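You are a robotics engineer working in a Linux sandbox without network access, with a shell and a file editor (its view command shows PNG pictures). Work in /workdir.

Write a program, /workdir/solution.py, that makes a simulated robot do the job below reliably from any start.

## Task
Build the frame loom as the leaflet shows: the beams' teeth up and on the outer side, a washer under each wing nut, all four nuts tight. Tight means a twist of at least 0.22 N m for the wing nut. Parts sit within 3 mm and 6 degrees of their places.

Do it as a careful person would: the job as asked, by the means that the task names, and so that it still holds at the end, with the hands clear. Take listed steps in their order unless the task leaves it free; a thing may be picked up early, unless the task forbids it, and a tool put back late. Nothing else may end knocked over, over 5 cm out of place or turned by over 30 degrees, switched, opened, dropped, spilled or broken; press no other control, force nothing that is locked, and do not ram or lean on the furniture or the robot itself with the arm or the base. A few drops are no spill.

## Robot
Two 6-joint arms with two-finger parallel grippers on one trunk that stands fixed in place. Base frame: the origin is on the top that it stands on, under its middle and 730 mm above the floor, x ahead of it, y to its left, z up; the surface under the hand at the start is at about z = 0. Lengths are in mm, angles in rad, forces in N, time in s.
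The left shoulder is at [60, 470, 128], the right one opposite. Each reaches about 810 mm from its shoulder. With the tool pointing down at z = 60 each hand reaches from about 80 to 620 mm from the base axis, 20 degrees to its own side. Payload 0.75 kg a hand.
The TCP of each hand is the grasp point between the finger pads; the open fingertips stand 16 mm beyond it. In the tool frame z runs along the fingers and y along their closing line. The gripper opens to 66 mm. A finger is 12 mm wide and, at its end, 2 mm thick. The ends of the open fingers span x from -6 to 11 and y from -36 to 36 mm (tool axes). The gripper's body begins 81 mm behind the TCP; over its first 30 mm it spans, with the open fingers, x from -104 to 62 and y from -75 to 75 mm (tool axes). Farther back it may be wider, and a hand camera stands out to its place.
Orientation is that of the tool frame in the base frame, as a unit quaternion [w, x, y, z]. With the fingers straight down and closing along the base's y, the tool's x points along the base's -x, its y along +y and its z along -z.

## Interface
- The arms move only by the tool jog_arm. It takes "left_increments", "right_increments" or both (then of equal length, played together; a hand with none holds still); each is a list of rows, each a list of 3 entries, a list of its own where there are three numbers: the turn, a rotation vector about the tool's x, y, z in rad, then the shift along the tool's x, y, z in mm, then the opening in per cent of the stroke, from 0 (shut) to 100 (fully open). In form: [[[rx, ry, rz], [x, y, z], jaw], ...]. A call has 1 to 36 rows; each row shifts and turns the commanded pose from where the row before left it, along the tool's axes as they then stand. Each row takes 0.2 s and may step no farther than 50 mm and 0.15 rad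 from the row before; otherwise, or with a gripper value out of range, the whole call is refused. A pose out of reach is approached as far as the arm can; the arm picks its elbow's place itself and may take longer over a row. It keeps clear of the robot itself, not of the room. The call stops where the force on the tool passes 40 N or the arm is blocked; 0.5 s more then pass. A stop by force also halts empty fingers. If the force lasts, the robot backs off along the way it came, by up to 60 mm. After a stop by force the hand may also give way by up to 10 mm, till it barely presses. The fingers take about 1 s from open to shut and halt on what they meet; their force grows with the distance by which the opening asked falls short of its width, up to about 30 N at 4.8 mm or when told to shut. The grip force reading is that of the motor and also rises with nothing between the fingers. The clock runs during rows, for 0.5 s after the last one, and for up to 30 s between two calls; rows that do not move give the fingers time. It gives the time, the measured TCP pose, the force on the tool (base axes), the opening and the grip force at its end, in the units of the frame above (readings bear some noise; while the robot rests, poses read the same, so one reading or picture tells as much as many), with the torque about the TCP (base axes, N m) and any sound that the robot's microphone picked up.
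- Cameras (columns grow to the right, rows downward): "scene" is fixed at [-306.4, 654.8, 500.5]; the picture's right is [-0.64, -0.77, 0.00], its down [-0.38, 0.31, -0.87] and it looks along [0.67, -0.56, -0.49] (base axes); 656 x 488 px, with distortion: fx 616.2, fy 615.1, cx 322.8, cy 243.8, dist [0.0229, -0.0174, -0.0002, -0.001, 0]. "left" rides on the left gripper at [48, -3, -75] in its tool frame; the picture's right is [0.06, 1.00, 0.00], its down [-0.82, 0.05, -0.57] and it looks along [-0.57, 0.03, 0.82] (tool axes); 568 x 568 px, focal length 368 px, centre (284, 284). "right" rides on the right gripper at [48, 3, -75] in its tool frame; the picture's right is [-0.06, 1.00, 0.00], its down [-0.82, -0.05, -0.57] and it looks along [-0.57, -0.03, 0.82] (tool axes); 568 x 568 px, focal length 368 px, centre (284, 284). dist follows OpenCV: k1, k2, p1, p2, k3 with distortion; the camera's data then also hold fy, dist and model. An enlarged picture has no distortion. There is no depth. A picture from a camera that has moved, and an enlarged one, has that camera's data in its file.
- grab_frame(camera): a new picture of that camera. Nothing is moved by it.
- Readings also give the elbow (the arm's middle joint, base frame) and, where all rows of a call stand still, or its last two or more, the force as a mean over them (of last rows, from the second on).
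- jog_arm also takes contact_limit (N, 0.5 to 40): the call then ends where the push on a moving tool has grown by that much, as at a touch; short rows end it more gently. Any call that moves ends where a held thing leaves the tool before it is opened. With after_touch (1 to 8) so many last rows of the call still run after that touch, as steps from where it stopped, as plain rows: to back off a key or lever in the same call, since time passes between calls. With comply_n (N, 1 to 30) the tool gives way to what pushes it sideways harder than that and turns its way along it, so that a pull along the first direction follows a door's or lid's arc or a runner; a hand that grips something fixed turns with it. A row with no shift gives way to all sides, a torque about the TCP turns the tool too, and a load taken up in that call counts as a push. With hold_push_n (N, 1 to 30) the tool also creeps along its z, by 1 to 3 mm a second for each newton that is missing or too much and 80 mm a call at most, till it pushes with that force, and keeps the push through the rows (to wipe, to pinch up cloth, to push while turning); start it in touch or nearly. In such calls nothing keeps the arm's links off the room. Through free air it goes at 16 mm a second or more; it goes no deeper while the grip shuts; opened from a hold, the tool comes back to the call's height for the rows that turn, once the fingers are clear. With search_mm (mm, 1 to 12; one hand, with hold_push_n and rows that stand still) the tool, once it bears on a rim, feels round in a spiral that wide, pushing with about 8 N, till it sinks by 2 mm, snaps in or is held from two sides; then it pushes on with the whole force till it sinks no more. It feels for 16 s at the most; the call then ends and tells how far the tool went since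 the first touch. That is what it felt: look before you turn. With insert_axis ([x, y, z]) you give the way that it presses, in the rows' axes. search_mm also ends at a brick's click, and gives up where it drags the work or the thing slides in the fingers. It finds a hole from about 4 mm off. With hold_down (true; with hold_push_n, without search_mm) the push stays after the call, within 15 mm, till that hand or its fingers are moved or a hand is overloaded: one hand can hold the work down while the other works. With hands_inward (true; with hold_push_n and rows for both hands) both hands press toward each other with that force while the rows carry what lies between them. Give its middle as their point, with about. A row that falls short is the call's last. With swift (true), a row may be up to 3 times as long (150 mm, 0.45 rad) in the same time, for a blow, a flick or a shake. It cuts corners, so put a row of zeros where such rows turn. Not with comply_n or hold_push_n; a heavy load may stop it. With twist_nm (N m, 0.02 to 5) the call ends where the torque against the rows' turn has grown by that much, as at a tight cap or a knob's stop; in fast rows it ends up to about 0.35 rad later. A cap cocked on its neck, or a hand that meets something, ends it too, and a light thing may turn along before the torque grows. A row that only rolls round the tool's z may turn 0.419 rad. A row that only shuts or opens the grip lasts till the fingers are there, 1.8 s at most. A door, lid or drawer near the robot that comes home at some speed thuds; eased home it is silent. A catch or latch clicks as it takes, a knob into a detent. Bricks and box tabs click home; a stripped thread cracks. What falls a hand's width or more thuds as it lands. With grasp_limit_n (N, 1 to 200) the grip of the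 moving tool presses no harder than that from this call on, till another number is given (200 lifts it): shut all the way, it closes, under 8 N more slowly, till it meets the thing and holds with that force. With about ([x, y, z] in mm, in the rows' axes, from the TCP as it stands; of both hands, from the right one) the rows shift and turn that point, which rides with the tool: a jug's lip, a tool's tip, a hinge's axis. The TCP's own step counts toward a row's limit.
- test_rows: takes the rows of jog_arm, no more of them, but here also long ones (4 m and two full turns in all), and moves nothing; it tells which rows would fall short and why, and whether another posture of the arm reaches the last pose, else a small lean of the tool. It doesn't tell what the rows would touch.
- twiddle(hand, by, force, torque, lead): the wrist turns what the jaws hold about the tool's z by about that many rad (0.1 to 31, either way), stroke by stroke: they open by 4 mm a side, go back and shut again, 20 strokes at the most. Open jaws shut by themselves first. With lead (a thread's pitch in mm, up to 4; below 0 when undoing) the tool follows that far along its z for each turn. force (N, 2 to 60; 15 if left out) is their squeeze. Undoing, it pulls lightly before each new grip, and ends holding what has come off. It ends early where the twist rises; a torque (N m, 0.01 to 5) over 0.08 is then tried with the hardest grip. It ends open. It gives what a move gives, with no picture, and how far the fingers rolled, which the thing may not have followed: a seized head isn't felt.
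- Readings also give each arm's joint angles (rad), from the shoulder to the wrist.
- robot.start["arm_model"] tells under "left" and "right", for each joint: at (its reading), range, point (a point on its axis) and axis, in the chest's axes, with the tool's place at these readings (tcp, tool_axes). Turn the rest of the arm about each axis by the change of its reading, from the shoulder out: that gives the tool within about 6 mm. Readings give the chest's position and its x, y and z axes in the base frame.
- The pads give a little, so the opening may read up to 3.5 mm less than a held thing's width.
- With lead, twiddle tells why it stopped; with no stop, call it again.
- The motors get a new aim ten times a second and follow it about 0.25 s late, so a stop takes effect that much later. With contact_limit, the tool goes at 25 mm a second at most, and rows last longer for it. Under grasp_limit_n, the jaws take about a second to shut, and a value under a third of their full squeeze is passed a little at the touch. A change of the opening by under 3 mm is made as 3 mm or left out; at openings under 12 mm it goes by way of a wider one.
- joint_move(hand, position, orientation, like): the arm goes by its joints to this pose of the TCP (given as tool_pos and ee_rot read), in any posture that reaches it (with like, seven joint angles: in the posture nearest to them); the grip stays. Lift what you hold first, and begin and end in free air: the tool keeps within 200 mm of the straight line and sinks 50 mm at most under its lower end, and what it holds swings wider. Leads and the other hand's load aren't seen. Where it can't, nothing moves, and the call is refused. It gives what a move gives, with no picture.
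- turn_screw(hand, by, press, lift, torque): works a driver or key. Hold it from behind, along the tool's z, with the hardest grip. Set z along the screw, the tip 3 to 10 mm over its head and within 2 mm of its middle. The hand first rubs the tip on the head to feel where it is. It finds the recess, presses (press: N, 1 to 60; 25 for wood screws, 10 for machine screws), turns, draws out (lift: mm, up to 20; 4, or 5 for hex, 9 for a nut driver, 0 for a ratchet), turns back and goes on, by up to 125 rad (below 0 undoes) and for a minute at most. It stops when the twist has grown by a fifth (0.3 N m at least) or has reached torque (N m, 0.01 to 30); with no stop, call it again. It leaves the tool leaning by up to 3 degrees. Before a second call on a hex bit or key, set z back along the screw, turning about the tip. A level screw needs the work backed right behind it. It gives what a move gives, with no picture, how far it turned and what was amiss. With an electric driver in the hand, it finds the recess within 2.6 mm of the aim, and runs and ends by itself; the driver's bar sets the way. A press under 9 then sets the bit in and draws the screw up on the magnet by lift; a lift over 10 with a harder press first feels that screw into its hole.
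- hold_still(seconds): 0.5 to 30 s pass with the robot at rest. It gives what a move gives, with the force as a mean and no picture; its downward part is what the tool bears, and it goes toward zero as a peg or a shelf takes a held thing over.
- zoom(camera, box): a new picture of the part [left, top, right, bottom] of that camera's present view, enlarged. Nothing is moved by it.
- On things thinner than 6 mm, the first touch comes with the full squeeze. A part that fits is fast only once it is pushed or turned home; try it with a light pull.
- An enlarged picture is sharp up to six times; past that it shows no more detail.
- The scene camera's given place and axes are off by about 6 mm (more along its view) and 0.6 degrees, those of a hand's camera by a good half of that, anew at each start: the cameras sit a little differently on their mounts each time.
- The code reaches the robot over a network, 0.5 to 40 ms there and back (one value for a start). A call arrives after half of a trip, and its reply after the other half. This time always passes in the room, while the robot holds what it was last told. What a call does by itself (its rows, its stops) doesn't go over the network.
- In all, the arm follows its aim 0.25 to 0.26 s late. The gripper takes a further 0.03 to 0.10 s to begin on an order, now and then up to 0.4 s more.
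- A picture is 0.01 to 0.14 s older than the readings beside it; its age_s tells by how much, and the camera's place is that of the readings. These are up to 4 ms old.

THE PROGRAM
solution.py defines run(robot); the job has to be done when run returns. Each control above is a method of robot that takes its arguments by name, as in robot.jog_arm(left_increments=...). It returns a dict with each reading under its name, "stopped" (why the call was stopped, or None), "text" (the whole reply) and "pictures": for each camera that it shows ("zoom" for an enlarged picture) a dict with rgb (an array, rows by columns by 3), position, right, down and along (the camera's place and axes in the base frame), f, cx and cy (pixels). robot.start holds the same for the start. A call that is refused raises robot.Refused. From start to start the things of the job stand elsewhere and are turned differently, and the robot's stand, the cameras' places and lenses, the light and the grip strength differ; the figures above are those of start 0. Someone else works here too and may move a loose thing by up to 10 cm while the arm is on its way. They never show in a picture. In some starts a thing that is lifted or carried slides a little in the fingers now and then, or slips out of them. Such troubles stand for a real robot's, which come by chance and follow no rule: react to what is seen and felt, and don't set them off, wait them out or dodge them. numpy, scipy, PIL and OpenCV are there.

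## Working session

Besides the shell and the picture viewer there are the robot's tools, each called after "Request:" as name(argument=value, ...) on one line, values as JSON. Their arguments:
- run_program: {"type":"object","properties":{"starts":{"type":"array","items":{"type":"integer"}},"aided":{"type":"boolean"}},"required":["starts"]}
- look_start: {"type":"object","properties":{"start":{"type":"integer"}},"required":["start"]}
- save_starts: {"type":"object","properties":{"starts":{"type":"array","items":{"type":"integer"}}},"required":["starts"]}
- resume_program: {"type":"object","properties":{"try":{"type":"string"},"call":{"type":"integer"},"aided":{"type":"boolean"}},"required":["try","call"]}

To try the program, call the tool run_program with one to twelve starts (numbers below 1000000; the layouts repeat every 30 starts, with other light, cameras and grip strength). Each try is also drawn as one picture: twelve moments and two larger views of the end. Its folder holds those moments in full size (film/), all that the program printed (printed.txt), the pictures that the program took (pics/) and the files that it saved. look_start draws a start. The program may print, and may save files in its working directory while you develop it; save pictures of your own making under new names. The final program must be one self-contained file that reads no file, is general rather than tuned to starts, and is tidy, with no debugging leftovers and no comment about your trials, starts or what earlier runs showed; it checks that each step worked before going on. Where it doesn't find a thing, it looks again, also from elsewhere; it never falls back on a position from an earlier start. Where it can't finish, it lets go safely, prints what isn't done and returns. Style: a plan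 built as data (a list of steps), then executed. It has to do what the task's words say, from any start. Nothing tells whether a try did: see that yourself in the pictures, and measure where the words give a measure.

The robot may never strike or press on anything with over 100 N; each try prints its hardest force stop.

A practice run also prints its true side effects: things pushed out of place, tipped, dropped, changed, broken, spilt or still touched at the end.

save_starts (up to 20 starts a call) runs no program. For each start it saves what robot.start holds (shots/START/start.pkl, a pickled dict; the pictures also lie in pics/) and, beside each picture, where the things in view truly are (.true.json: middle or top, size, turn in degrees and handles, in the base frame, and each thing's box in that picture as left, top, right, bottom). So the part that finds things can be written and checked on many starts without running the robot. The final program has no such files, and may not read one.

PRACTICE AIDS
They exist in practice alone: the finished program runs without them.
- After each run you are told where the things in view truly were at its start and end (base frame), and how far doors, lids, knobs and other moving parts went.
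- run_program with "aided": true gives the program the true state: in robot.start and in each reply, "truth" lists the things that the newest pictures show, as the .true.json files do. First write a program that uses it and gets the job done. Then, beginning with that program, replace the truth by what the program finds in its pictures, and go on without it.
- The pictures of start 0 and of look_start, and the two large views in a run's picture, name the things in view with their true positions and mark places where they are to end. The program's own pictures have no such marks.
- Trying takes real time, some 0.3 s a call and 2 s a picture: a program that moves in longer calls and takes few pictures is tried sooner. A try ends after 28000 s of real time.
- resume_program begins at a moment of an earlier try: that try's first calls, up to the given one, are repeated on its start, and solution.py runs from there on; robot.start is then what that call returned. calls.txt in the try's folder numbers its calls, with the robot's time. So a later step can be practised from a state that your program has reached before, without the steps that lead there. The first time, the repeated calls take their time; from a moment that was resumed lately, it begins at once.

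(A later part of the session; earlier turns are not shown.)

```bash
cd /workdir; cat runs/013_start11/log.txt; for s in 1 24; do echo; grep -v "SAVED\|missing" runs/013_start$s/log.txt | cut -c1-150; done
```

```text
90 t142 SAVED survey
90 t142 missing []
93 t151 measure washer share 1.00 217 [1.38 -0.73 -3.83 0.25 0.46 -2.29]
97 t154 grip error (0.6 0.1 1.1|0.1 0.2 0.3)
98 t155 opening 16.70 18
101 t157 measure washer share 0.91 170 [-0.28 0.13 1.58 -2.33 1.68 0.02]
101 t157 in hand (2.6 0.1 9.8|2.9 -177.9 -3.2)
110 t165 measure washer share 0.99 296 [0.27 0.13 -3.35 0.05 0.68 -0.59]
114 t168 measure washer share 1.00 312 [-0.63 1.02 0.45 -0.33 0.03 -1.29]
118 t172 pinch 0.30 tip z -0.37 opening 15.80
120 t174 lifted 15.80
131 t180 measure washer share 1.00 309 [-0.22 0.11 -0.09 -0.27 0.09 -0.87]
135 t184 pinch -1.50 tip z -0.76 opening 15.80
137 t186 lifted 15.80
148 t192 measure washer share 1.00 307 [0.94 -0.11 0.18 -0.20 0.04 -0.97]
152 t196 pinch -3 tip z -0.98 opening 15.80
154 t198 lifted 15.80
164 t206 measure warp beam share 0.75 417 [0.41 1.46 -0.90 1.44 -0.06 0.02]
168 t209 grip error (-0.2 -0.1 0.8|-0.0 -0.0 -0.2)
169 t210 opening 29.20 30
172 t212 measure warp beam share 0.71 295 [0.27 0.53 -0.32 0.49 -0.26 -0.12]
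172 t212 SAVED beam
178 t223 measure frame share 1.00 83 [-0.48 -0.04 -0.32 -0.05 -0.02 0.05]
179 t223 measure warp beam share 0.63 265 [-0.19 0.44 -0.38 2.00 0.17 -0.02]
179 t223 in hand (2.8 0.3 19.1|127.3 -127.0 1.0)
187 t230 peck beam off 2.33 [0.59 2.26 1.38 0.43 -0.21 -0.03] -> [-1.31 2.91 -1.30 0.32 -0.10 0.09] F [-0.30 0.70 2.40] open 29.20
195 t237 peck beam off 1.33 [1.16 -0.65 1.81 0.06 0.47 0.32] -> [-0.28 -0.73 -4.74 -0.30 0.91 0.12] F [0.20 -0.10 0.60] open 29.20
203 t244 peck beam off 1.57 [1.18 1.02 2.59 -0.15 0.01 -0.14] -> [-0.64 -0.75 -2.08 -0.27 0.23 0.44] F [-2.40 1.10 5.50] open 29.20
211 t251 peck beam off 1.33 [-0.42 -1.26 2.38 0.31 -0.10 -0.15] -> [-1.11 -0.37 -2.72 0.43 -0.22 0.55] F [1.00 0.70 0.30] open 29.20
219 t258 peck beam off 1.17 [-1.16 0.14 0.62 -0.04 0.35 0.21] -> [-0.96 -0.95 -5.60 0.30 0.12 0.22] F [-3.00 5.20 5.40] open 29.20
223 t260 measure frame share 0.99 80 [0.72 -0.72 -0.10 -0.00 -0.01 -0.34]
224 t260 measure warp beam share 0.68 289 [-0.24 0.21 0.31 0.58 2.49 -0.00]
224 t260 in hand (2.6 0.1 18.8|-126.0 125.7 -2.9)
232 t267 peck beam off 2.14 [-1.20 -1.77 -0.20 -0.31 -0.40 -0.09] -> [-2.40 -3.12 -1.05 -0.45 0.39 -0.10] F [-2.90 1.50 11.40] open 29.20
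240 t274 peck beam off 2.02 [1.66 1.15 2.28 0.14 -0.28 0.01] -> [1.07 0.24 -3.98 -0.21 0.06 0.60] F [-0.80 0.10 2.70] open 29.20
248 t281 peck beam off 1.75 [1.26 1.20 1.21 0.02 0.07 0.13] -> [-0.61 -0.43 -4.46 -0.33 0.17 0.14] F [0.00 -0.10 0.30] open 29.20
256 t288 peck beam off 1.55 [1.33 0.80 1.70 0.36 0.08 0.23] -> [0.82 0.32 -3.60 0.36 0.07 0.36] F [-1.40 -0.40 1.90] open 29.20
264 t295 peck beam off 0.79 [0.57 -0.54 3.28 0.37 -0.27 0.00] -> [-0.14 0.68 -2.20 0.37 -0.04 0.13] F [0.80 -0.10 0.50] open 29.20
268 t298 measure frame share 1.00 82 [-0.46 0.04 0.11 0.00 0.01 0.05]
269 t298 measure warp beam share 0.67 280 [0.25 -0.29 0.01 -0.60 -1.84 0.19]
269 t298 in hand (2.8 0.4 18.8|-127.0 127.2 -1.6)
277 t304 peck beam off 0.25 [-0.20 -0.15 0.22 0.14 0.30 0.02] -> [-1.05 -1.30 -3.16 -0.10 0.41 0.38] F [-0.10 2.10 2.90] open 29.20
285 t311 peck beam off 1.59 [-0.77 1.39 1.91 -0.63 -0.29 0.48] -> [-0.99 -1.94 -1.34 -1.23 0.27 -0.08] F [-0.70 -0.10 1.50] open 29.20
293 t318 peck beam off 2.19 [1.38 -1.69 1.60 -0.09 0.18 0.01] -> [0.18 -3.34 -1.27 -0.33 0.40 0.37] F [-0.30 -0.10 6.10] open 29.20
301 t325 peck beam off 1.09 [-0.57 -0.92 2.89 -0.64 -0.40 -0.21] -> [-2.25 -3.08 -1.28 -0.99 -0.18 -0.89] F [0.00 0.60 2.50] open 29.20
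309 t332 peck beam off 2.54 [2.49 -0.52 1.48 0.25 -0.04 0.01] -> [0.98 -2.38 -1.19 -0.09 0.18 0.48] F [0.70 0.60 3.90] open 29.20
313 t334 measure frame share 1.00 81 [0.10 0.01 -0.02 -0.00 -0.00 0.01]
314 t334 measure warp beam share 0.64 274 [0.07 -0.07 0.11 -0.05 0.32 -0.12]
314 t334 in hand (2.9 0.5 18.7|-127.0 126.9 -2.0)
322 t341 peck beam off 0.94 [-0.54 -0.78 -1.15 -0.10 -0.02 0.25] -> [-0.98 -1.46 -6.46 0.24 -0.02 0.49] F [-2.10 2.30 3.80] open 29.20
323 t343 home (-2.7 -3.1 0.6|-0.3 0.5 0.4)
327 t346 measure warp beam share 0.75 375 [0.29 0.15 1.17 -0.69 -0.14 -0.46]

93 t149 measure washer share 1.00 210 [1.20 -1.71 -3.24 0.13 0.29 -0.32]
97 t152 grip error (-0.1 -0.2 0.1|0.1 0.2 -0.2)
98 t153 opening 16.70 18
101 t155 measure washer share 0.93 175 [-0.62 -0.27 0.91 -2.05 1.49 0.02]
101 t155 in hand (4.1 -0.3 11.3|0.7 -178.2 -2.7)
110 t163 measure washer share 1.00 304 [1.13 0.92 -3.45 0.03 0.35 -1.95]
114 t166 measure washer share 1.00 312 [-0.55 0.57 0.50 -0.22 0.12 -0.23]
118 t170 pinch 0.30 tip z 0.75 opening 15.70
120 t171 lifted 15.70
130 t177 measure washer share 1.00 312 [-0.36 -1.10 -0.13 -0.16 0.09 -0.28]
134 t181 pinch -1.50 tip z -0.83 opening 15.70
136 t182 lifted 15.70
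147 t189 measure washer share 1.00 311 [-0.98 0.90 0.09 -0.18 0.09 -0.85]
151 t193 pinch -3 tip z -1.19 opening 15.90
153 t194 lifted 15.90
163 t203 measure warp beam share 0.73 399 [-0.25 0.69 -1.08 1.07 0.74 0.37]
167 t206 grip error (-0.3 -0.1 -0.1|-0.2 0.2 0.2)
168 t207 opening 28.90 30
171 t209 measure warp beam share 0.79 333 [0.72 0.11 -1.11 -0.24 -1.03 -0.17]
177 t222 measure frame share 0.98 81 [-0.44 0.16 -0.08 -0.03 0.00 0.07]
178 t222 measure warp beam share 0.71 302 [0.02 -0.10 -0.21 0.49 -0.48 0.00]
178 t222 in hand (2.2 0.3 19.7|-127.2 127.2 -0.8)
186 t228 peck beam off 2.87 [-1.50 2.45 -0.81 0.22 0.24 -0.34] -> [-2.12 1.99 -2.12 0.10 0.35 -0.34] F [-2.80 2.30 7.00] open 28.90
194 t235 peck beam off 1.98 [1.65 -1.08 2.69 0.12 0.13 -0.21] -> [-0.14 -2.85 -1.87 -0.46 0.57 -0.46] F [1.80 -0.30 6.90] open 28.90
200 t240 peck beam off 1.21 [0.96 0.73 0.99 -0.24 0.11 0.13] -> [1.32 -0.04 -3.40 -0.24 -0.12 0.81] F [0.50 0.30 2.40] open 28.90
208 t247 peck beam off 1.36 [-0.59 -1.22 -0.18 0.23 -0.22 -0.21] -> [-0.18 -0.26 -3.20 -0.01 -0.12 0.47] F [-0.70 0.60 3.80] open 28.90
216 t254 peck beam off 0.87 [0.85 -0.18 3.62 -0.12 -0.24 -0.21] -> [0.25 -0.15 -3.48 0.23 -0.22 0.13] F [-0.70 -0.50 0.90] open 28.90
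220 t257 measure frame share 1.00 82 [-0.38 0.69 0.03 0.00 0.01 0.24]
221 t257 measure warp beam share 0.73 309 [0.80 0.07 0.21 -0.29 -0.34 -0.11]
221 t257 in hand (2.9 0.2 19.5|127.1 -127.0 0.7)
225 t260 peck beam off 1.13 [-0.91 -0.68 2.22 0.21 -0.06 -0.10] -> [-0.97 -0.67 -4.10 0.09 0.06 -0.11] F [0.50 -0.10 0.40] open 28.90
233 t267 peck beam off 1.45 [1.08 0.97 2.85 -0.49 0.73 -0.00] -> [0.32 -0.12 -2.84 -0.37 0.51 -0.01] F [-1.70 2.00 -0.40] open 28.90
241 t274 peck beam off 1.97 [1.58 1.17 0.94 0.21 -0.29 0.13] -> [0.67 -0.27 -3.49 -0.14 -0.07 0.23] F [-0.50 0.00 3.40] open 28.90
249 t281 peck beam off 0.99 [0.91 -0.40 1.33 0.10 -0.17 -0.22] -> [0.24 -0.98 -2.50 -0.13 0.05 -0.23] F [-2.20 0.30 7.40] open 28.90
255 t286 peck beam off 0.37 [0.37 -0.06 1.18 -0.37 0.39 -0.11] -> [-1.16 -2.14 -0.76 -0.72 0.73 -0.12] F [-0.70 1.30 0.20] open 28.90
259 t289 measure frame share 0.99 78 [-0.14 0.11 0.03 -0.01 0.01 0.08]
260 t289 measure warp beam share 0.71 300 [-0.24 -0.35 -0.09 0.13 0.56 0.19]
260 t289 in hand (2.7 0.5 19.6|-127.1 127.3 -1.3)
268 t295 peck beam off 0.59 [-0.49 -0.33 -4.83 0.55 -0.75 0.00] -> [-2.04 -2.31 -6.70 -0.14 -0.19 -0.47] F [0.40 -0.90 -1.10] open 28.90
276 t302 peck beam off 1.05 [-0.37 0.98 2.01 -0.85 0.01 -0.12] -> [-0.31 -0.05 -0.89 -0.72 -0.09 -0.58] F [-2.00 -0.80 1.60] open 28.90
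284 t309 peck beam off 0.42 [-0.30 -0.30 1.79 0.42 0.29 -0.00] -> [-1.23 -2.05 -2.72 0.08 0.29 -0.25] F [0.00 -0.70 -0.30] open 28.90
292 t315 peck beam off 1.43 [0.55 1.32 -0.06 -0.04 -0.31 0.23] -> [-0.67 0.09 -2.09 -0.27 -0.08 0.22] F [-1.00 1.00 7.60] open 28.90
300 t322 peck beam off 2.50 [2.44 -0.53 2.91 -0.03 -0.07 -0.00] -> [0.37 0.17 -2.12 0.43 0.30 0.10] F [-0.30 0.60 8.00] open 28.90
306 t326 measure frame share 1.00 83 [0.64 -0.84 -0.08 -0.01 -0.01 -0.28]
307 t326 measure warp beam share 0.72 300 [0.26 0.25 0.88 -0.29 -0.85 0.05]
307 t326 in hand (3.0 0.3 18.7|126.6 -127.0 0.6)
315 t333 peck beam off 1.07 [0.98 0.43 2.01 0.62 -0.02 0.12] -> [0.72 1.17 -1.20 0.72 0.09 0.68] F [-0.70 1.10 10.70] open 28.90

93 t149 measure washer share 1.00 211 [2.28 -1.20 -4.16 0.17 0.61 -2.23]
97 t153 grip error (0.9 1.0 3.1|0.3 0.2 -0.1)
98 t154 opening 16.80 18
101 t156 measure washer share 0.89 164 [0.09 -0.11 1.31 0.89 2.23 -0.00]
101 t156 in hand (2.3 -0.1 9.2|3.5 -177.3 2.1)
110 t163 measure washer share 0.13 34 [0.20 0.45 0.02 -0.01 0.02 0.88]
115 t168 measure washer share 0.09 28 [0.51 0.70 -0.25 0.01 0.01 0.63]
119 t171 pinch 0.30 tip z 1.03 opening 0.00
121 t173 lifted 0.00
131 t179 measure washer share 0.08 26 [-2.81 -0.21 -0.18 -0.01 -0.01 -0.00]
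135 t183 pinch -1.50 tip z 0.52 opening 0.00
137 t184 lifted 0.00
147 t191 measure washer share 0.08 23 [2.92 0.59 -0.36 0.00 -0.01 -0.00]
151 t194 pinch -3 tip z 0.77 opening 0.00
153 t196 lifted 0.00
163 t206 measure warp beam share 0.76 424 [0.56 1.39 -1.37 1.24 0.30 0.33]
167 t209 grip error (-0.4 1.2 0.6|0.3 0.0 -0.1)
168 t210 opening 29.00 30
171 t212 measure warp beam share 0.72 303 [0.34 0.08 -0.10 0.66 -0.24 0.15]
177 t223 measure frame share 1.00 82 [-0.61 0.18 -0.16 -0.04 -0.01 0.02]
178 t223 measure warp beam share 0.62 261 [0.03 0.11 -0.63 1.83 0.23 -0.07]
178 t223 in hand (2.7 0.2 18.6|127.0 -127.0 0.9)
186 t230 peck beam off 2.29 [-0.84 2.13 4.93 0.00 0.52 -0.14] -> [-1.32 2.57 -1.64 0.12 0.42 -0.08] F [-0.70 1.80 7.90] open 29.00
194 t237 peck beam off 1.33 [1.12 -0.73 2.58 0.35 0.27 0.32] -> [0.43 -1.68 -1.83 0.14 0.41 0.27] F [-0.80 -0.50 10.60] open 29.00
202 t243 peck beam off 1.35 [1.19 0.63 1.79 -0.31 -0.50 0.09] -> [-0.14 0.12 -4.85 -0.37 -0.24 -0.44] F [-0.10 -1.20 0.90] open 29.00
210 t250 peck beam off 0.48 [0.03 -0.47 1.47 -0.03 -0.05 0.08] -> [-0.14 0.19 -4.45 0.14 0.08 -0.54] F [0.20 -0.20 0.70] open 29.00
218 t257 peck beam off 0.99 [-0.92 -0.36 0.47 -0.45 0.56 0.15] -> [-2.09 -0.96 -1.45 -0.52 0.68 -0.78] F [-3.40 3.40 2.80] open 29.00
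222 t259 measure frame share 1.00 79 [-0.06 0.29 -0.02 -0.00 -0.00 -0.06]
223 t259 measure warp beam share 0.63 265 [-0.06 -0.16 0.06 0.36 0.35 -0.07]
223 t259 in hand (2.6 0.4 18.5|-127.3 127.1 -0.9)
227 t263 peck beam off 1.40 [-1.30 -0.53 2.81 -0.26 -0.06 0.06] -> [-0.09 1.39 -1.59 -0.11 -0.05 -0.33] F [-1.80 1.00 7.50] open 29.00
235 t270 peck beam off 1.01 [1.01 -0.02 4.88 -0.11 0.04 -0.16] -> [2.89 0.22 -0.50 -0.15 -0.40 0.61] F [0.00 0.00 -0.60] open 29.00
243 t276 peck beam off 1.54 [0.56 1.43 -0.36 0.26 0.16 -0.32] -> [-0.83 -0.05 -4.94 0.16 0.18 -0.35] F [-0.50 1.10 1.20] open 29.00
251 t283 peck beam off 1.07 [1.06 0.13 3.45 0.47 0.02 0.07] -> [0.58 0.15 -0.90 0.15 0.40 0.48] F [0.20 0.10 1.80] open 29.00
257 t289 peck beam off 0.49 [0.49 0.01 1.28 0.01 0.05 -0.07] -> [-0.20 -0.37 -3.81 0.03 0.07 -0.23] F [0.70 -0.50 0.10] open 29.00
261 t291 measure frame share 0.99 82 [-0.07 -0.02 0.12 -0.02 0.01 -0.03]
262 t291 measure warp beam share 0.62 263 [0.08 0.27 0.26 -0.08 0.42 0.00]
262 t291 in hand (2.7 0.1 18.3|-127.1 126.9 -1.4)
270 t298 peck beam off 0.70 [-0.61 -0.34 -1.38 -0.22 -0.45 -0.17] -> [-0.84 -0.39 -5.75 0.11 -0.68 0.04] F [-2.20 1.70 0.20] open 29.00
277 t304 peck beam off 2.38 [-0.43 2.34 2.17 -0.41 0.25 -0.07] -> [-3.03 -1.02 -1.28 -1.15 0.75 -0.93] F [-0.90 -0.20 0.40] open 29.00
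285 t310 peck beam off 1.53 [1.53 -0.16 -0.69 0.40 -0.13 0.17] -> [-1.32 -2.27 -4.61 -0.10 0.60 -0.24] F [-1.40 -0.70 1.30] open 29.00
293 t317 peck beam off 0.26 [0.25 -0.07 1.82 -0.30 0.01 -0.17] -> [0.28 0.09 -0.59 -0.51 0.15 -0.09] F [0.90 0.90 2.80] open 29.00
301 t324 peck beam off 2.27 [2.07 -0.94 1.17 0.19 0.10 0.17] -> [0.94 -2.07 -1.32 0.08 0.12 0.16] F [-3.00 0.80 6.70] open 29.00
305 t326 measure frame share 1.00 80 [0.90 -0.78 -0.12 -0.01 -0.01 -0.11]
306 t326 measure warp beam share 0.61 259 [-0.22 0.12 -0.00 0.24 0.24 0.10]
306 t326 in hand (2.5 -0.0 18.2|-126.7 126.8 -1.4)
314 t332 peck beam off 1.36 [0.52 1.25 -0.77 0.53 -0.28 0.04] -> [-0.06 0.38 -3.67 0.09 -0.13 -0.23] F [0.80 -0.50 1.30] open 29.00
315 t335 home (-0.0 0.9 0.9|0.2 0.1 -0.2)
319 t338 measure warp beam share 0.72 353 [0.27 -0.20 -0.29 -0.22 0.21 -0.06]
```

```bash
cd /workdir; ls; ls src dev tools runs | head -150; wc -l src/*
```

```text
dev
pics
runs
shots
solution.py
src
start0
tmp
tools
dev:
__pycache__
base.py
lib0.py
off.py
parts0.py
plot.py
refine.py
runs
shapes0.py
t1.py
t10.py
t11.py
t12.py
t13.py
t14.py
t15.py
t16.py
t17.py
t18.py
t19.py
t2.py
t20.py
t21.py
t22.py
t23.py
t24.py
t25.py
t26.py
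t27.py
t28.py
t29.py
t3.py
t4.py
t5.py
t6.py
t7.py
t8.py
t9.py
tmp
vis0.py
x010.py
x013.py

runs:
002_start1
004_start13
005_start13
006_start13
007_start10
007_start20
007_start3
008_start10
008_start20
008_start3
009_start10
009_start20
009_start3
010_start12
010_start22
010_start6
011_start12
011_start22
011_start6
012_start1
012_start10
012_start11
012_start14
012_start15
012_start19
012_start21
012_start24
012_start8
012_start9
013_start1
013_start11
013_start24

src:
10_geometry.py
20_shapes.py
25_parts.py
30_vision.py
40_arm.py
50_bench.py
60_hands.py

tools:
kin.py
sheet.py
tab.py
   90 src/10_geometry.py
  127 src/20_shapes.py
  141 src/25_parts.py
  238 src/30_vision.py
  249 src/40_arm.py
  164 src/50_bench.py
  228 src/60_hands.py
 1237 total
```

```bash
cd /workdir; cat src/10_geometry.py src/20_shapes.py src/25_parts.py
```

```text
"""Builds the frame loom: beams, washers, wing nuts, lease stick, heddle blocks, heddle bar."""
from functools import lru_cache
from itertools import product

import cv2
import numpy as np

cv2.setNumThreads(1)
rad, deg, norm = np.radians, np.degrees, np.linalg.norm
EX, EY, EZ = np.eye(3)


# ---------------------------------------------------------------- rigid motions

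def rot(vector):
    return cv2.Rodrigues(np.asarray(vector, float))[0]


def rot_log(R):
    sine = np.array([R[2, 1] - R[1, 2], R[0, 2] - R[2, 0], R[1, 0] - R[0, 1]]) / 2
    angle = np.arctan2(norm(sine), (np.trace(R) - 1) / 2)
    if angle > 3:
        return cv2.Rodrigues(np.ascontiguousarray(R))[0].ravel()
    return sine * (angle / norm(sine) if angle > 1e-9 else 1)


def rot_x(a):
    c, s = np.cos(a), np.sin(a)
    return np.array([[1, 0, 0], [0, c, -s], [0, s, c]])


def rot_y(a):
    c, s = np.cos(a), np.sin(a)
    return np.array([[c, 0, s], [0, 1, 0], [-s, 0, c]])


def rot_z(a):
    c, s = np.cos(a), np.sin(a)
    return np.array([[c, -s, 0], [s, c, 0], [0, 0, 1]])


def pose(R=None, p=(0, 0, 0)):
    T = np.eye(4)
    if R is not None:
        T[:3, :3] = R
    T[:3, 3] = p
    return T


def shift(x=0.0, y=0.0, z=0.0):
    return pose(None, (x, y, z))


def flat(x, y, yaw, z=0.0):
    return pose(rot_z(yaw), (x, y, z))


def inv(T):
    return pose(T[:3, :3].T, -T[:3, :3].T @ T[:3, 3])


def apply(T, points):
    return np.asarray(points, float) @ T[:3, :3].T + T[:3, 3]


def nudge(T, step):
    """T shifted by step[:3] and turned about its own origin by step[3:], along the outer axes."""
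    return pose(rot(step[3:]) @ T[:3, :3], T[:3, 3] + step[:3])


def gap(A, B):
    """The step for which nudge(A, step) is B."""
    return np.concatenate([B[:3, 3] - A[:3, 3], rot_log(B[:3, :3] @ A[:3, :3].T)])


def unit(v):
    v = np.asarray(v, float)
    return v / np.maximum(norm(v, axis=-1, keepdims=True), 1e-12)


def wrap(a):
    return (a + np.pi) % (2 * np.pi) - np.pi


def yaw_of(T):
    return np.arctan2(T[1, 0], T[0, 0])


def dot(a, b):
    return (a * b).sum(-1)


# ---------------------------------------------------------------- shapes

WOOD, STEEL, BRASS, BEAM, TOOTH, RED, BLUE, CAP, HOLE, DARK, SLATE, PAPER, SHINY = range(13)
EDGE, SIDE, RIM = range(3)


def rectangle(x0, x1, y0, y1, z):
    return np.array([[x0, y0, z], [x1, y0, z], [x1, y1, z], [x0, y1, z]], float)


class Shape:
    """A part made of convex solids, with its edges sampled into points."""

    def __init__(self, step):
        self.step, self.rows, self.solids, self.corners, self.stuffs = step, [], [], [], []

    def add(self, X, along, n1, n2, radius, stuff, kind, length):
        extra = np.tile([radius, stuff, kind, length, len(self.solids)], (len(X), 1))
        self.rows.append(np.hstack([*np.broadcast_arrays(X, along, n1, n2), extra]))

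    def line(self, a, b, n1, n2, radius, stuff, kind):
        n = max(1, int(round(norm(b - a) / self.step)))
        X = a + np.outer((np.arange(n) + 0.5) / n, b - a)
        self.add(X, unit(b - a), n1, n2, radius, stuff, kind, norm(b - a) / n)

    def loft(self, low, high, stuff, bevel=0.0, edges=True):
        """The solid between two polygons with equally many corners."""
        corners, n = np.vstack([low, high]), len(low)
        faces = [[i, (i + 1) % n, n + (i + 1) % n, n + i] for i in range(n)] + [range(n), range(n, 2 * n)]
        middles = np.array([corners[f].mean(0) for f in faces])
        normals = unit([np.cross(corners[f], np.roll(corners[f], -1, 0)).sum(0) for f in faces])
        normals *= np.sign(dot(normals, middles - corners.mean(0)))[:, None]
        for i in range(n * edges):
            j = (i + 1) % n
            for a, b, f, g in ((i, j, i, n), (n + i, n + j, i, n + 1), (j, n + j, i, j)):
                inward = -bevel * (normals[f] + normals[g]) / (1 + normals[f] @ normals[g])
                trim = bevel * unit(corners[b] - corners[a]) / 2
                self.line(corners[a] + inward + trim, corners[b] + inward - trim,
                          normals[f], normals[g], bevel, stuff, EDGE)
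        self.solids.append(np.c_[normals, dot(normals, middles)])
        self.corners.append(corners)
        self.stuffs.append(stuff)

    def box(self, x, y, length, width, z0, z1, stuff, bevel=0.0):
        span = x - length / 2, x + length / 2, y - width / 2, y + width / 2
        self.loft(rectangle(*span, z0), rectangle(*span, z1), stuff, bevel)

    def plate(self, outline, thickness, stuff, bevel=0.0):
        """An outline in x and z, given a thickness in y."""
        low, high = (np.insert(np.array(outline, float), 1, s * thickness / 2, axis=1) for s in (-1, 1))
        self.loft(low, high, stuff, bevel)

    def ring(self, x, y, r, z, up, stuff, kind, bevel=0.0):
        n = max(24, int(2 * np.pi * r / self.step))
        a = np.arange(n) * 2 * np.pi / n
        out = np.c_[np.cos(a), np.sin(a), 0 * a]
        self.add(out * r + [x, y, z], np.cross(EZ, out), -out if kind == RIM else out,
                 up * EZ, bevel, stuff, kind, 2 * np.pi * r / n)

    def post(self, x, y, r, z0, z1, stuff, bevel=0.0, loose=False):
        for side in (1, -1):
            self.line(np.array([x, y, z0 + bevel]), np.array([x, y, z1 - bevel]), side * EX, EX, r, stuff, SIDE)
        self.ring(x, y, r - bevel, z1 - bevel, 1, stuff, EDGE, bevel)
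        if loose:
            self.ring(x, y, r - bevel, z0 + bevel, -1, stuff, EDGE, bevel)
        a = np.arange(12) * np.pi / 6
        low = np.c_[x + r * np.cos(a), y + r * np.sin(a), 0 * a + z0]
        self.loft(low, low + (z1 - z0) * EZ, stuff, edges=False)

    def hole(self, x, y, r, z0, z1, stuff=HOLE):
        self.ring(x, y, r, z0, -1, stuff, RIM)
        self.ring(x, y, r, z1, 1, stuff, RIM)

    def done(self):
        rows = np.vstack(self.rows)
        self.X, self.t, self.n1, self.n2 = (rows[:, i:i + 3] for i in (0, 3, 6, 9))
        self.radius, self.length = rows[:, 12], rows[:, 15]
        self.stuff, self.kind, self.owner = (rows[:, i].astype(int) for i in (13, 14, 16))
        self.owner[self.kind == RIM] = -1
        self.lot = (np.arange(len(rows)) * 0.6180339887) % 1
        self.planes = np.zeros((len(self.solids), max(map(len, self.solids)), 4)) + [0, 0, 0, 1e3]
        for i, planes in enumerate(self.solids):
            self.planes[i, :len(planes)] = planes
        self.middles = np.array([c.mean(0) for c in self.corners])
        self.spans = np.array([norm(c - c.mean(0), axis=1).max() for c in self.corners])
        self.tips = np.vstack(self.corners)
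        self.middle = (self.tips.min(0) + self.tips.max(0)) / 2
        self.size = norm(self.tips - self.middle, axis=1).max()
        self.skin = np.vstack([self.tips, self.X[(self.kind != RIM) & (self.lot < self.length / 4)]])
        return self

    def outline(self, eye, chosen=slice(None)):
        """Points on the contour as seen from eye, their outward directions, and which of them show."""
        X, t, n1, n2, kind = (a[chosen] for a in (self.X, self.t, self.n1, self.n2, self.kind))
        view = unit(eye - X)
        f1, f2 = dot(n1, view), dot(n2, view)
        out = unit(np.cross(t, view))
        outward = np.where((kind == RIM)[:, None], n1, n1 + n2)
        out *= np.where(kind == SIDE, dot(n1, n2), np.sign(dot(out, outward)))[:, None]
        shows = np.where(kind == EDGE, f1 * f2 < 0, (kind == SIDE) | (f2 > 0.25))
        return X + out * self.radius[chosen, None], out, shows

    def hides(self, eye, points, owner=None, margin=0.0):
        """Which of the points lie behind or within this shape, seen from eye."""
        ray, off = points - eye, self.middles - eye
        near = dot(off, off) - (unit(ray) @ off.T) ** 2 < (self.spans + 2 * margin) ** 2
        if owner is not None:
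            near &= owner[:, None] != np.arange(len(off))
        i, k = np.nonzero(near)
        planes = self.planes[k]
        room = planes[..., 3] + margin - planes[..., :3] @ eye
        speed = dot(planes[..., :3], ray[i, None])
        meet = room / np.where(speed == 0, 1e-12, speed)
        enter = np.where(speed < 0, meet, 0).max(1, initial=0)
        leave = np.where(speed >= 0, meet, 1).min(1, initial=1)
        hidden = np.zeros(len(points), bool)
        hidden[i[leave - enter > 1e-4]] = True
        return hidden

    def distance(self, points, most):
        """About how near the nearest of the points comes to this shape, up to most."""
        points = points[((points > self.tips.min(0) - most) & (points < self.tips.max(0) + most)).all(1)]
        i, k = np.nonzero(norm(points[:, None] - self.middles, axis=2) < self.spans + most)
        planes = self.planes[k]
        return (dot(planes[..., :3], points[i, None]) - planes[..., 3]).max(1).min(initial=most)


# ---------------------------------------------------------------- the loom's parts and the hand

RAIL, BEAM_TOP, BOLT_TOP, PEG_TOP = 18.0, 33.0, 45.0, 31.5
BOLTS = [(x, y) for x in (-130, 130) for y in (-85, 85)]
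TIP = np.array([3.15, 0, 16.0])
PAD = shift(3.15, 0, 13.0)
FINGER = [(16, -1.95, 8.25, 0, 1.7), (-10, -9.1, 13.7, 2.05, 12.7), (-36, -20, 22, 4, 25), (-76, -26, 26, 7, 28)]


def frame_shape():
    s = Shape(1.0)
    for y in (-85, 85):
        s.box(0, y, 300, 28, 0, RAIL, WOOD, 1.2)
        for x in (-130, 130):
            s.post(x, y, 2.85, RAIL, BOLT_TOP, STEEL, 0.5)
        for x in (-60, 2, 48):
            s.post(x, y, 2.85, RAIL, PEG_TOP, BRASS, 0.5)
    for x in (-95, 95):
        s.box(x, 0, 28, 150, 0, 12, WOOD, 1.2)
    return s.done()


def slat_shape(width, length, height, stuff, teeth=()):
    s = Shape(1.0)
    s.box(0, 0, width, length, 0, height, stuff, 0.55)
    for y in (-85, 85):
        s.hole(0, y, 3.4, 0, height)
    for y in teeth:
        s.box(10.9, y, 7.4, 5.7, height, 22.9, TOOTH, 0.6)
    return s.done()


def bar_shape():
    s = Shape(1.0)
    s.box(0, 0, 16, 196, 4, 20, WOOD, 0.6)
    for y in (-104.5, 104.5):
        s.box(0, y, 24, 13, 0, 24, CAP, 1.0)
    return s.done()


def block_shape():
    s = Shape(0.5)
    s.box(0, 0, 64, 20, 0, 8.9, BLUE, 0.5)
    s.box(0, 0, 32, 20, 7, 24, BLUE, 0.5)
    for side in (-1, 1):
        s.plate([(side * x, z) for x, z in ((8.6, 22), (16, 22), (16, 40), (10.45, 40), (8.6, 37))], 20, BLUE, 0.5)
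        s.hole(side * 23, 0, 3.45, 0, 8.9)
    return s.done()


def nut_shape():
    s = Shape(0.25)
    s.post(0, 0, 7, 0, 9, BRASS, 0.7, loose=True)
    wing = (6, 2.5), (12, 4.3), (17.55, 11.35), (16.5, 16.35), (14.6, 18), (10.15, 17.85), (5.35, 8.5)
    for side in (-1, 1):
        s.plate([(side * x, z) for x, z in wing], 4.15, BRASS, 1.4)
    return s.done()


def washer_shape():
    s = Shape(0.25)
    s.post(0, 0, 8.97, 0, 1.6, SHINY, 0.1, loose=True)
    s.hole(0, 0, 3.33, 0, 1.6)
    return s.done()


@lru_cache(100)
def hand_shape(opening, body=True, step=2.0):
    s = Shape(step)
    for side in (-1, 1):
        cuts = [rectangle(x0, x1, side * (opening / 2 + y0), side * (opening / 2 + y1), z)
                for z, x0, x1, y0, y1 in FINGER]
        for low, high in zip(cuts, cuts[1:]):
            s.loft(low, high, DARK)
    if body:
        s.box(0, 0, 64, 150, -200, -76, DARK)
        s.box(53, 0, 22, 16, -94, -66, DARK)
        s.box(-67, 0, 74, 52, -140, -83, DARK)
    s.done()
    s.lot[s.X[:, 2] < -4] = np.inf
    return s


def board_shape():
    s = Shape(1.0)
    s.box(0, 0, 130, 170, 0, 8, SLATE, 0.8)
    s.loft(rectangle(-34.5, -29.5, -80, 80, 8), rectangle(-34.5, -29.5, -80, 80, 16), SLATE, edges=False)
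    return s.done()


def leaflet_shape():
    s = Shape(2.0)
    s.plate([(0, 3.5), (2, 2.5), (153, 263), (151, 264)], 420, PAPER)
    return s.done()


def stand_shape():
    """The robot's trunk and the feet of its arms."""
    s = Shape(2.0)
    s.post(0, 0, 55, 0, 110, DARK)
    s.loft(rectangle(-35, 20, -25, 25, 100), rectangle(-215, -160, -25, 25, 600), DARK)
    for y in (-470, 470):
        s.post(60, y, 112, 0, 25, DARK)
        s.post(60, y, 75, 0, 150, DARK)
    return s.done()


class Kind:
    """A sort of thing: how many there are, the stuffs it is known by, how it can lie and be gripped.

    A grip is (the point between the pads, the closing direction, the width).
    """

    def __init__(self, name, count, shape, stuffs, period, rests=((0, 0, 0),), grips=()):
        self.name, self.count, self.shape, self.stuffs, self.period = name, count, shape, stuffs, rad(period)
        self.grips, self.rests = grips, []
        for turn in rests:
            T = pose(rot(rad(turn))) @ shift(*-shape.middle)
            self.rests.append(shift(z=-apply(T, shape.tips)[:, 2].min()) @ T)

    def spread(self, T):
        return spread_of(10, 1, 5 if self.name == 'wing nut' else 1, 10)


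FRAME = Kind('frame', 1, frame_shape(), [WOOD, BRASS], 360,
             grips=[((x, 0, 6), EX, 28) for x in (-95, 95)])
WARP_BEAM = Kind('warp beam', 2, slat_shape(30, 210, 15, BEAM, range(-54, 55, 9)), [BEAM], 360,
                 grips=[((0, 0, 6.5), EX, 30)])
STICK = Kind('lease stick', 1, slat_shape(20, 200, 9, RED), [RED], 180, grips=[((0, 0, 4.3), EX, 20)])
BAR = Kind('heddle bar', 1, bar_shape(), [WOOD, CAP], 180, grips=[((0, 0, 10), EX, 16)])
BLOCK = Kind('heddle block', 2, block_shape(), [BLUE], 360, [(0, 0, 0), (90, 0, 0)],
             [((0, 0, 15), EY, 20), ((0, 0, 25), EX, 32)])
NUT = Kind('wing nut', 4, nut_shape(), [BRASS], 360, [(0, 0, 0), (90, 0, 0)],
           [((0, 0, 5), EY, 14), ((0, 0, 12), EX, 35)])
WASHER = Kind('washer', 4, washer_shape(), [SHINY], 1, grips=[((0, 0, 0.8), EX, 18)])
BOARD = Kind('parts board', 1, board_shape(), [SLATE], 180)
LEAFLET = Kind('leaflet', 1, leaflet_shape(), [PAPER], 360)
STAND = Kind('stand', 1, stand_shape(), [DARK], 360)
KINDS = [FRAME, BOARD, WARP_BEAM, STICK, BAR, BLOCK, NUT, WASHER]
```

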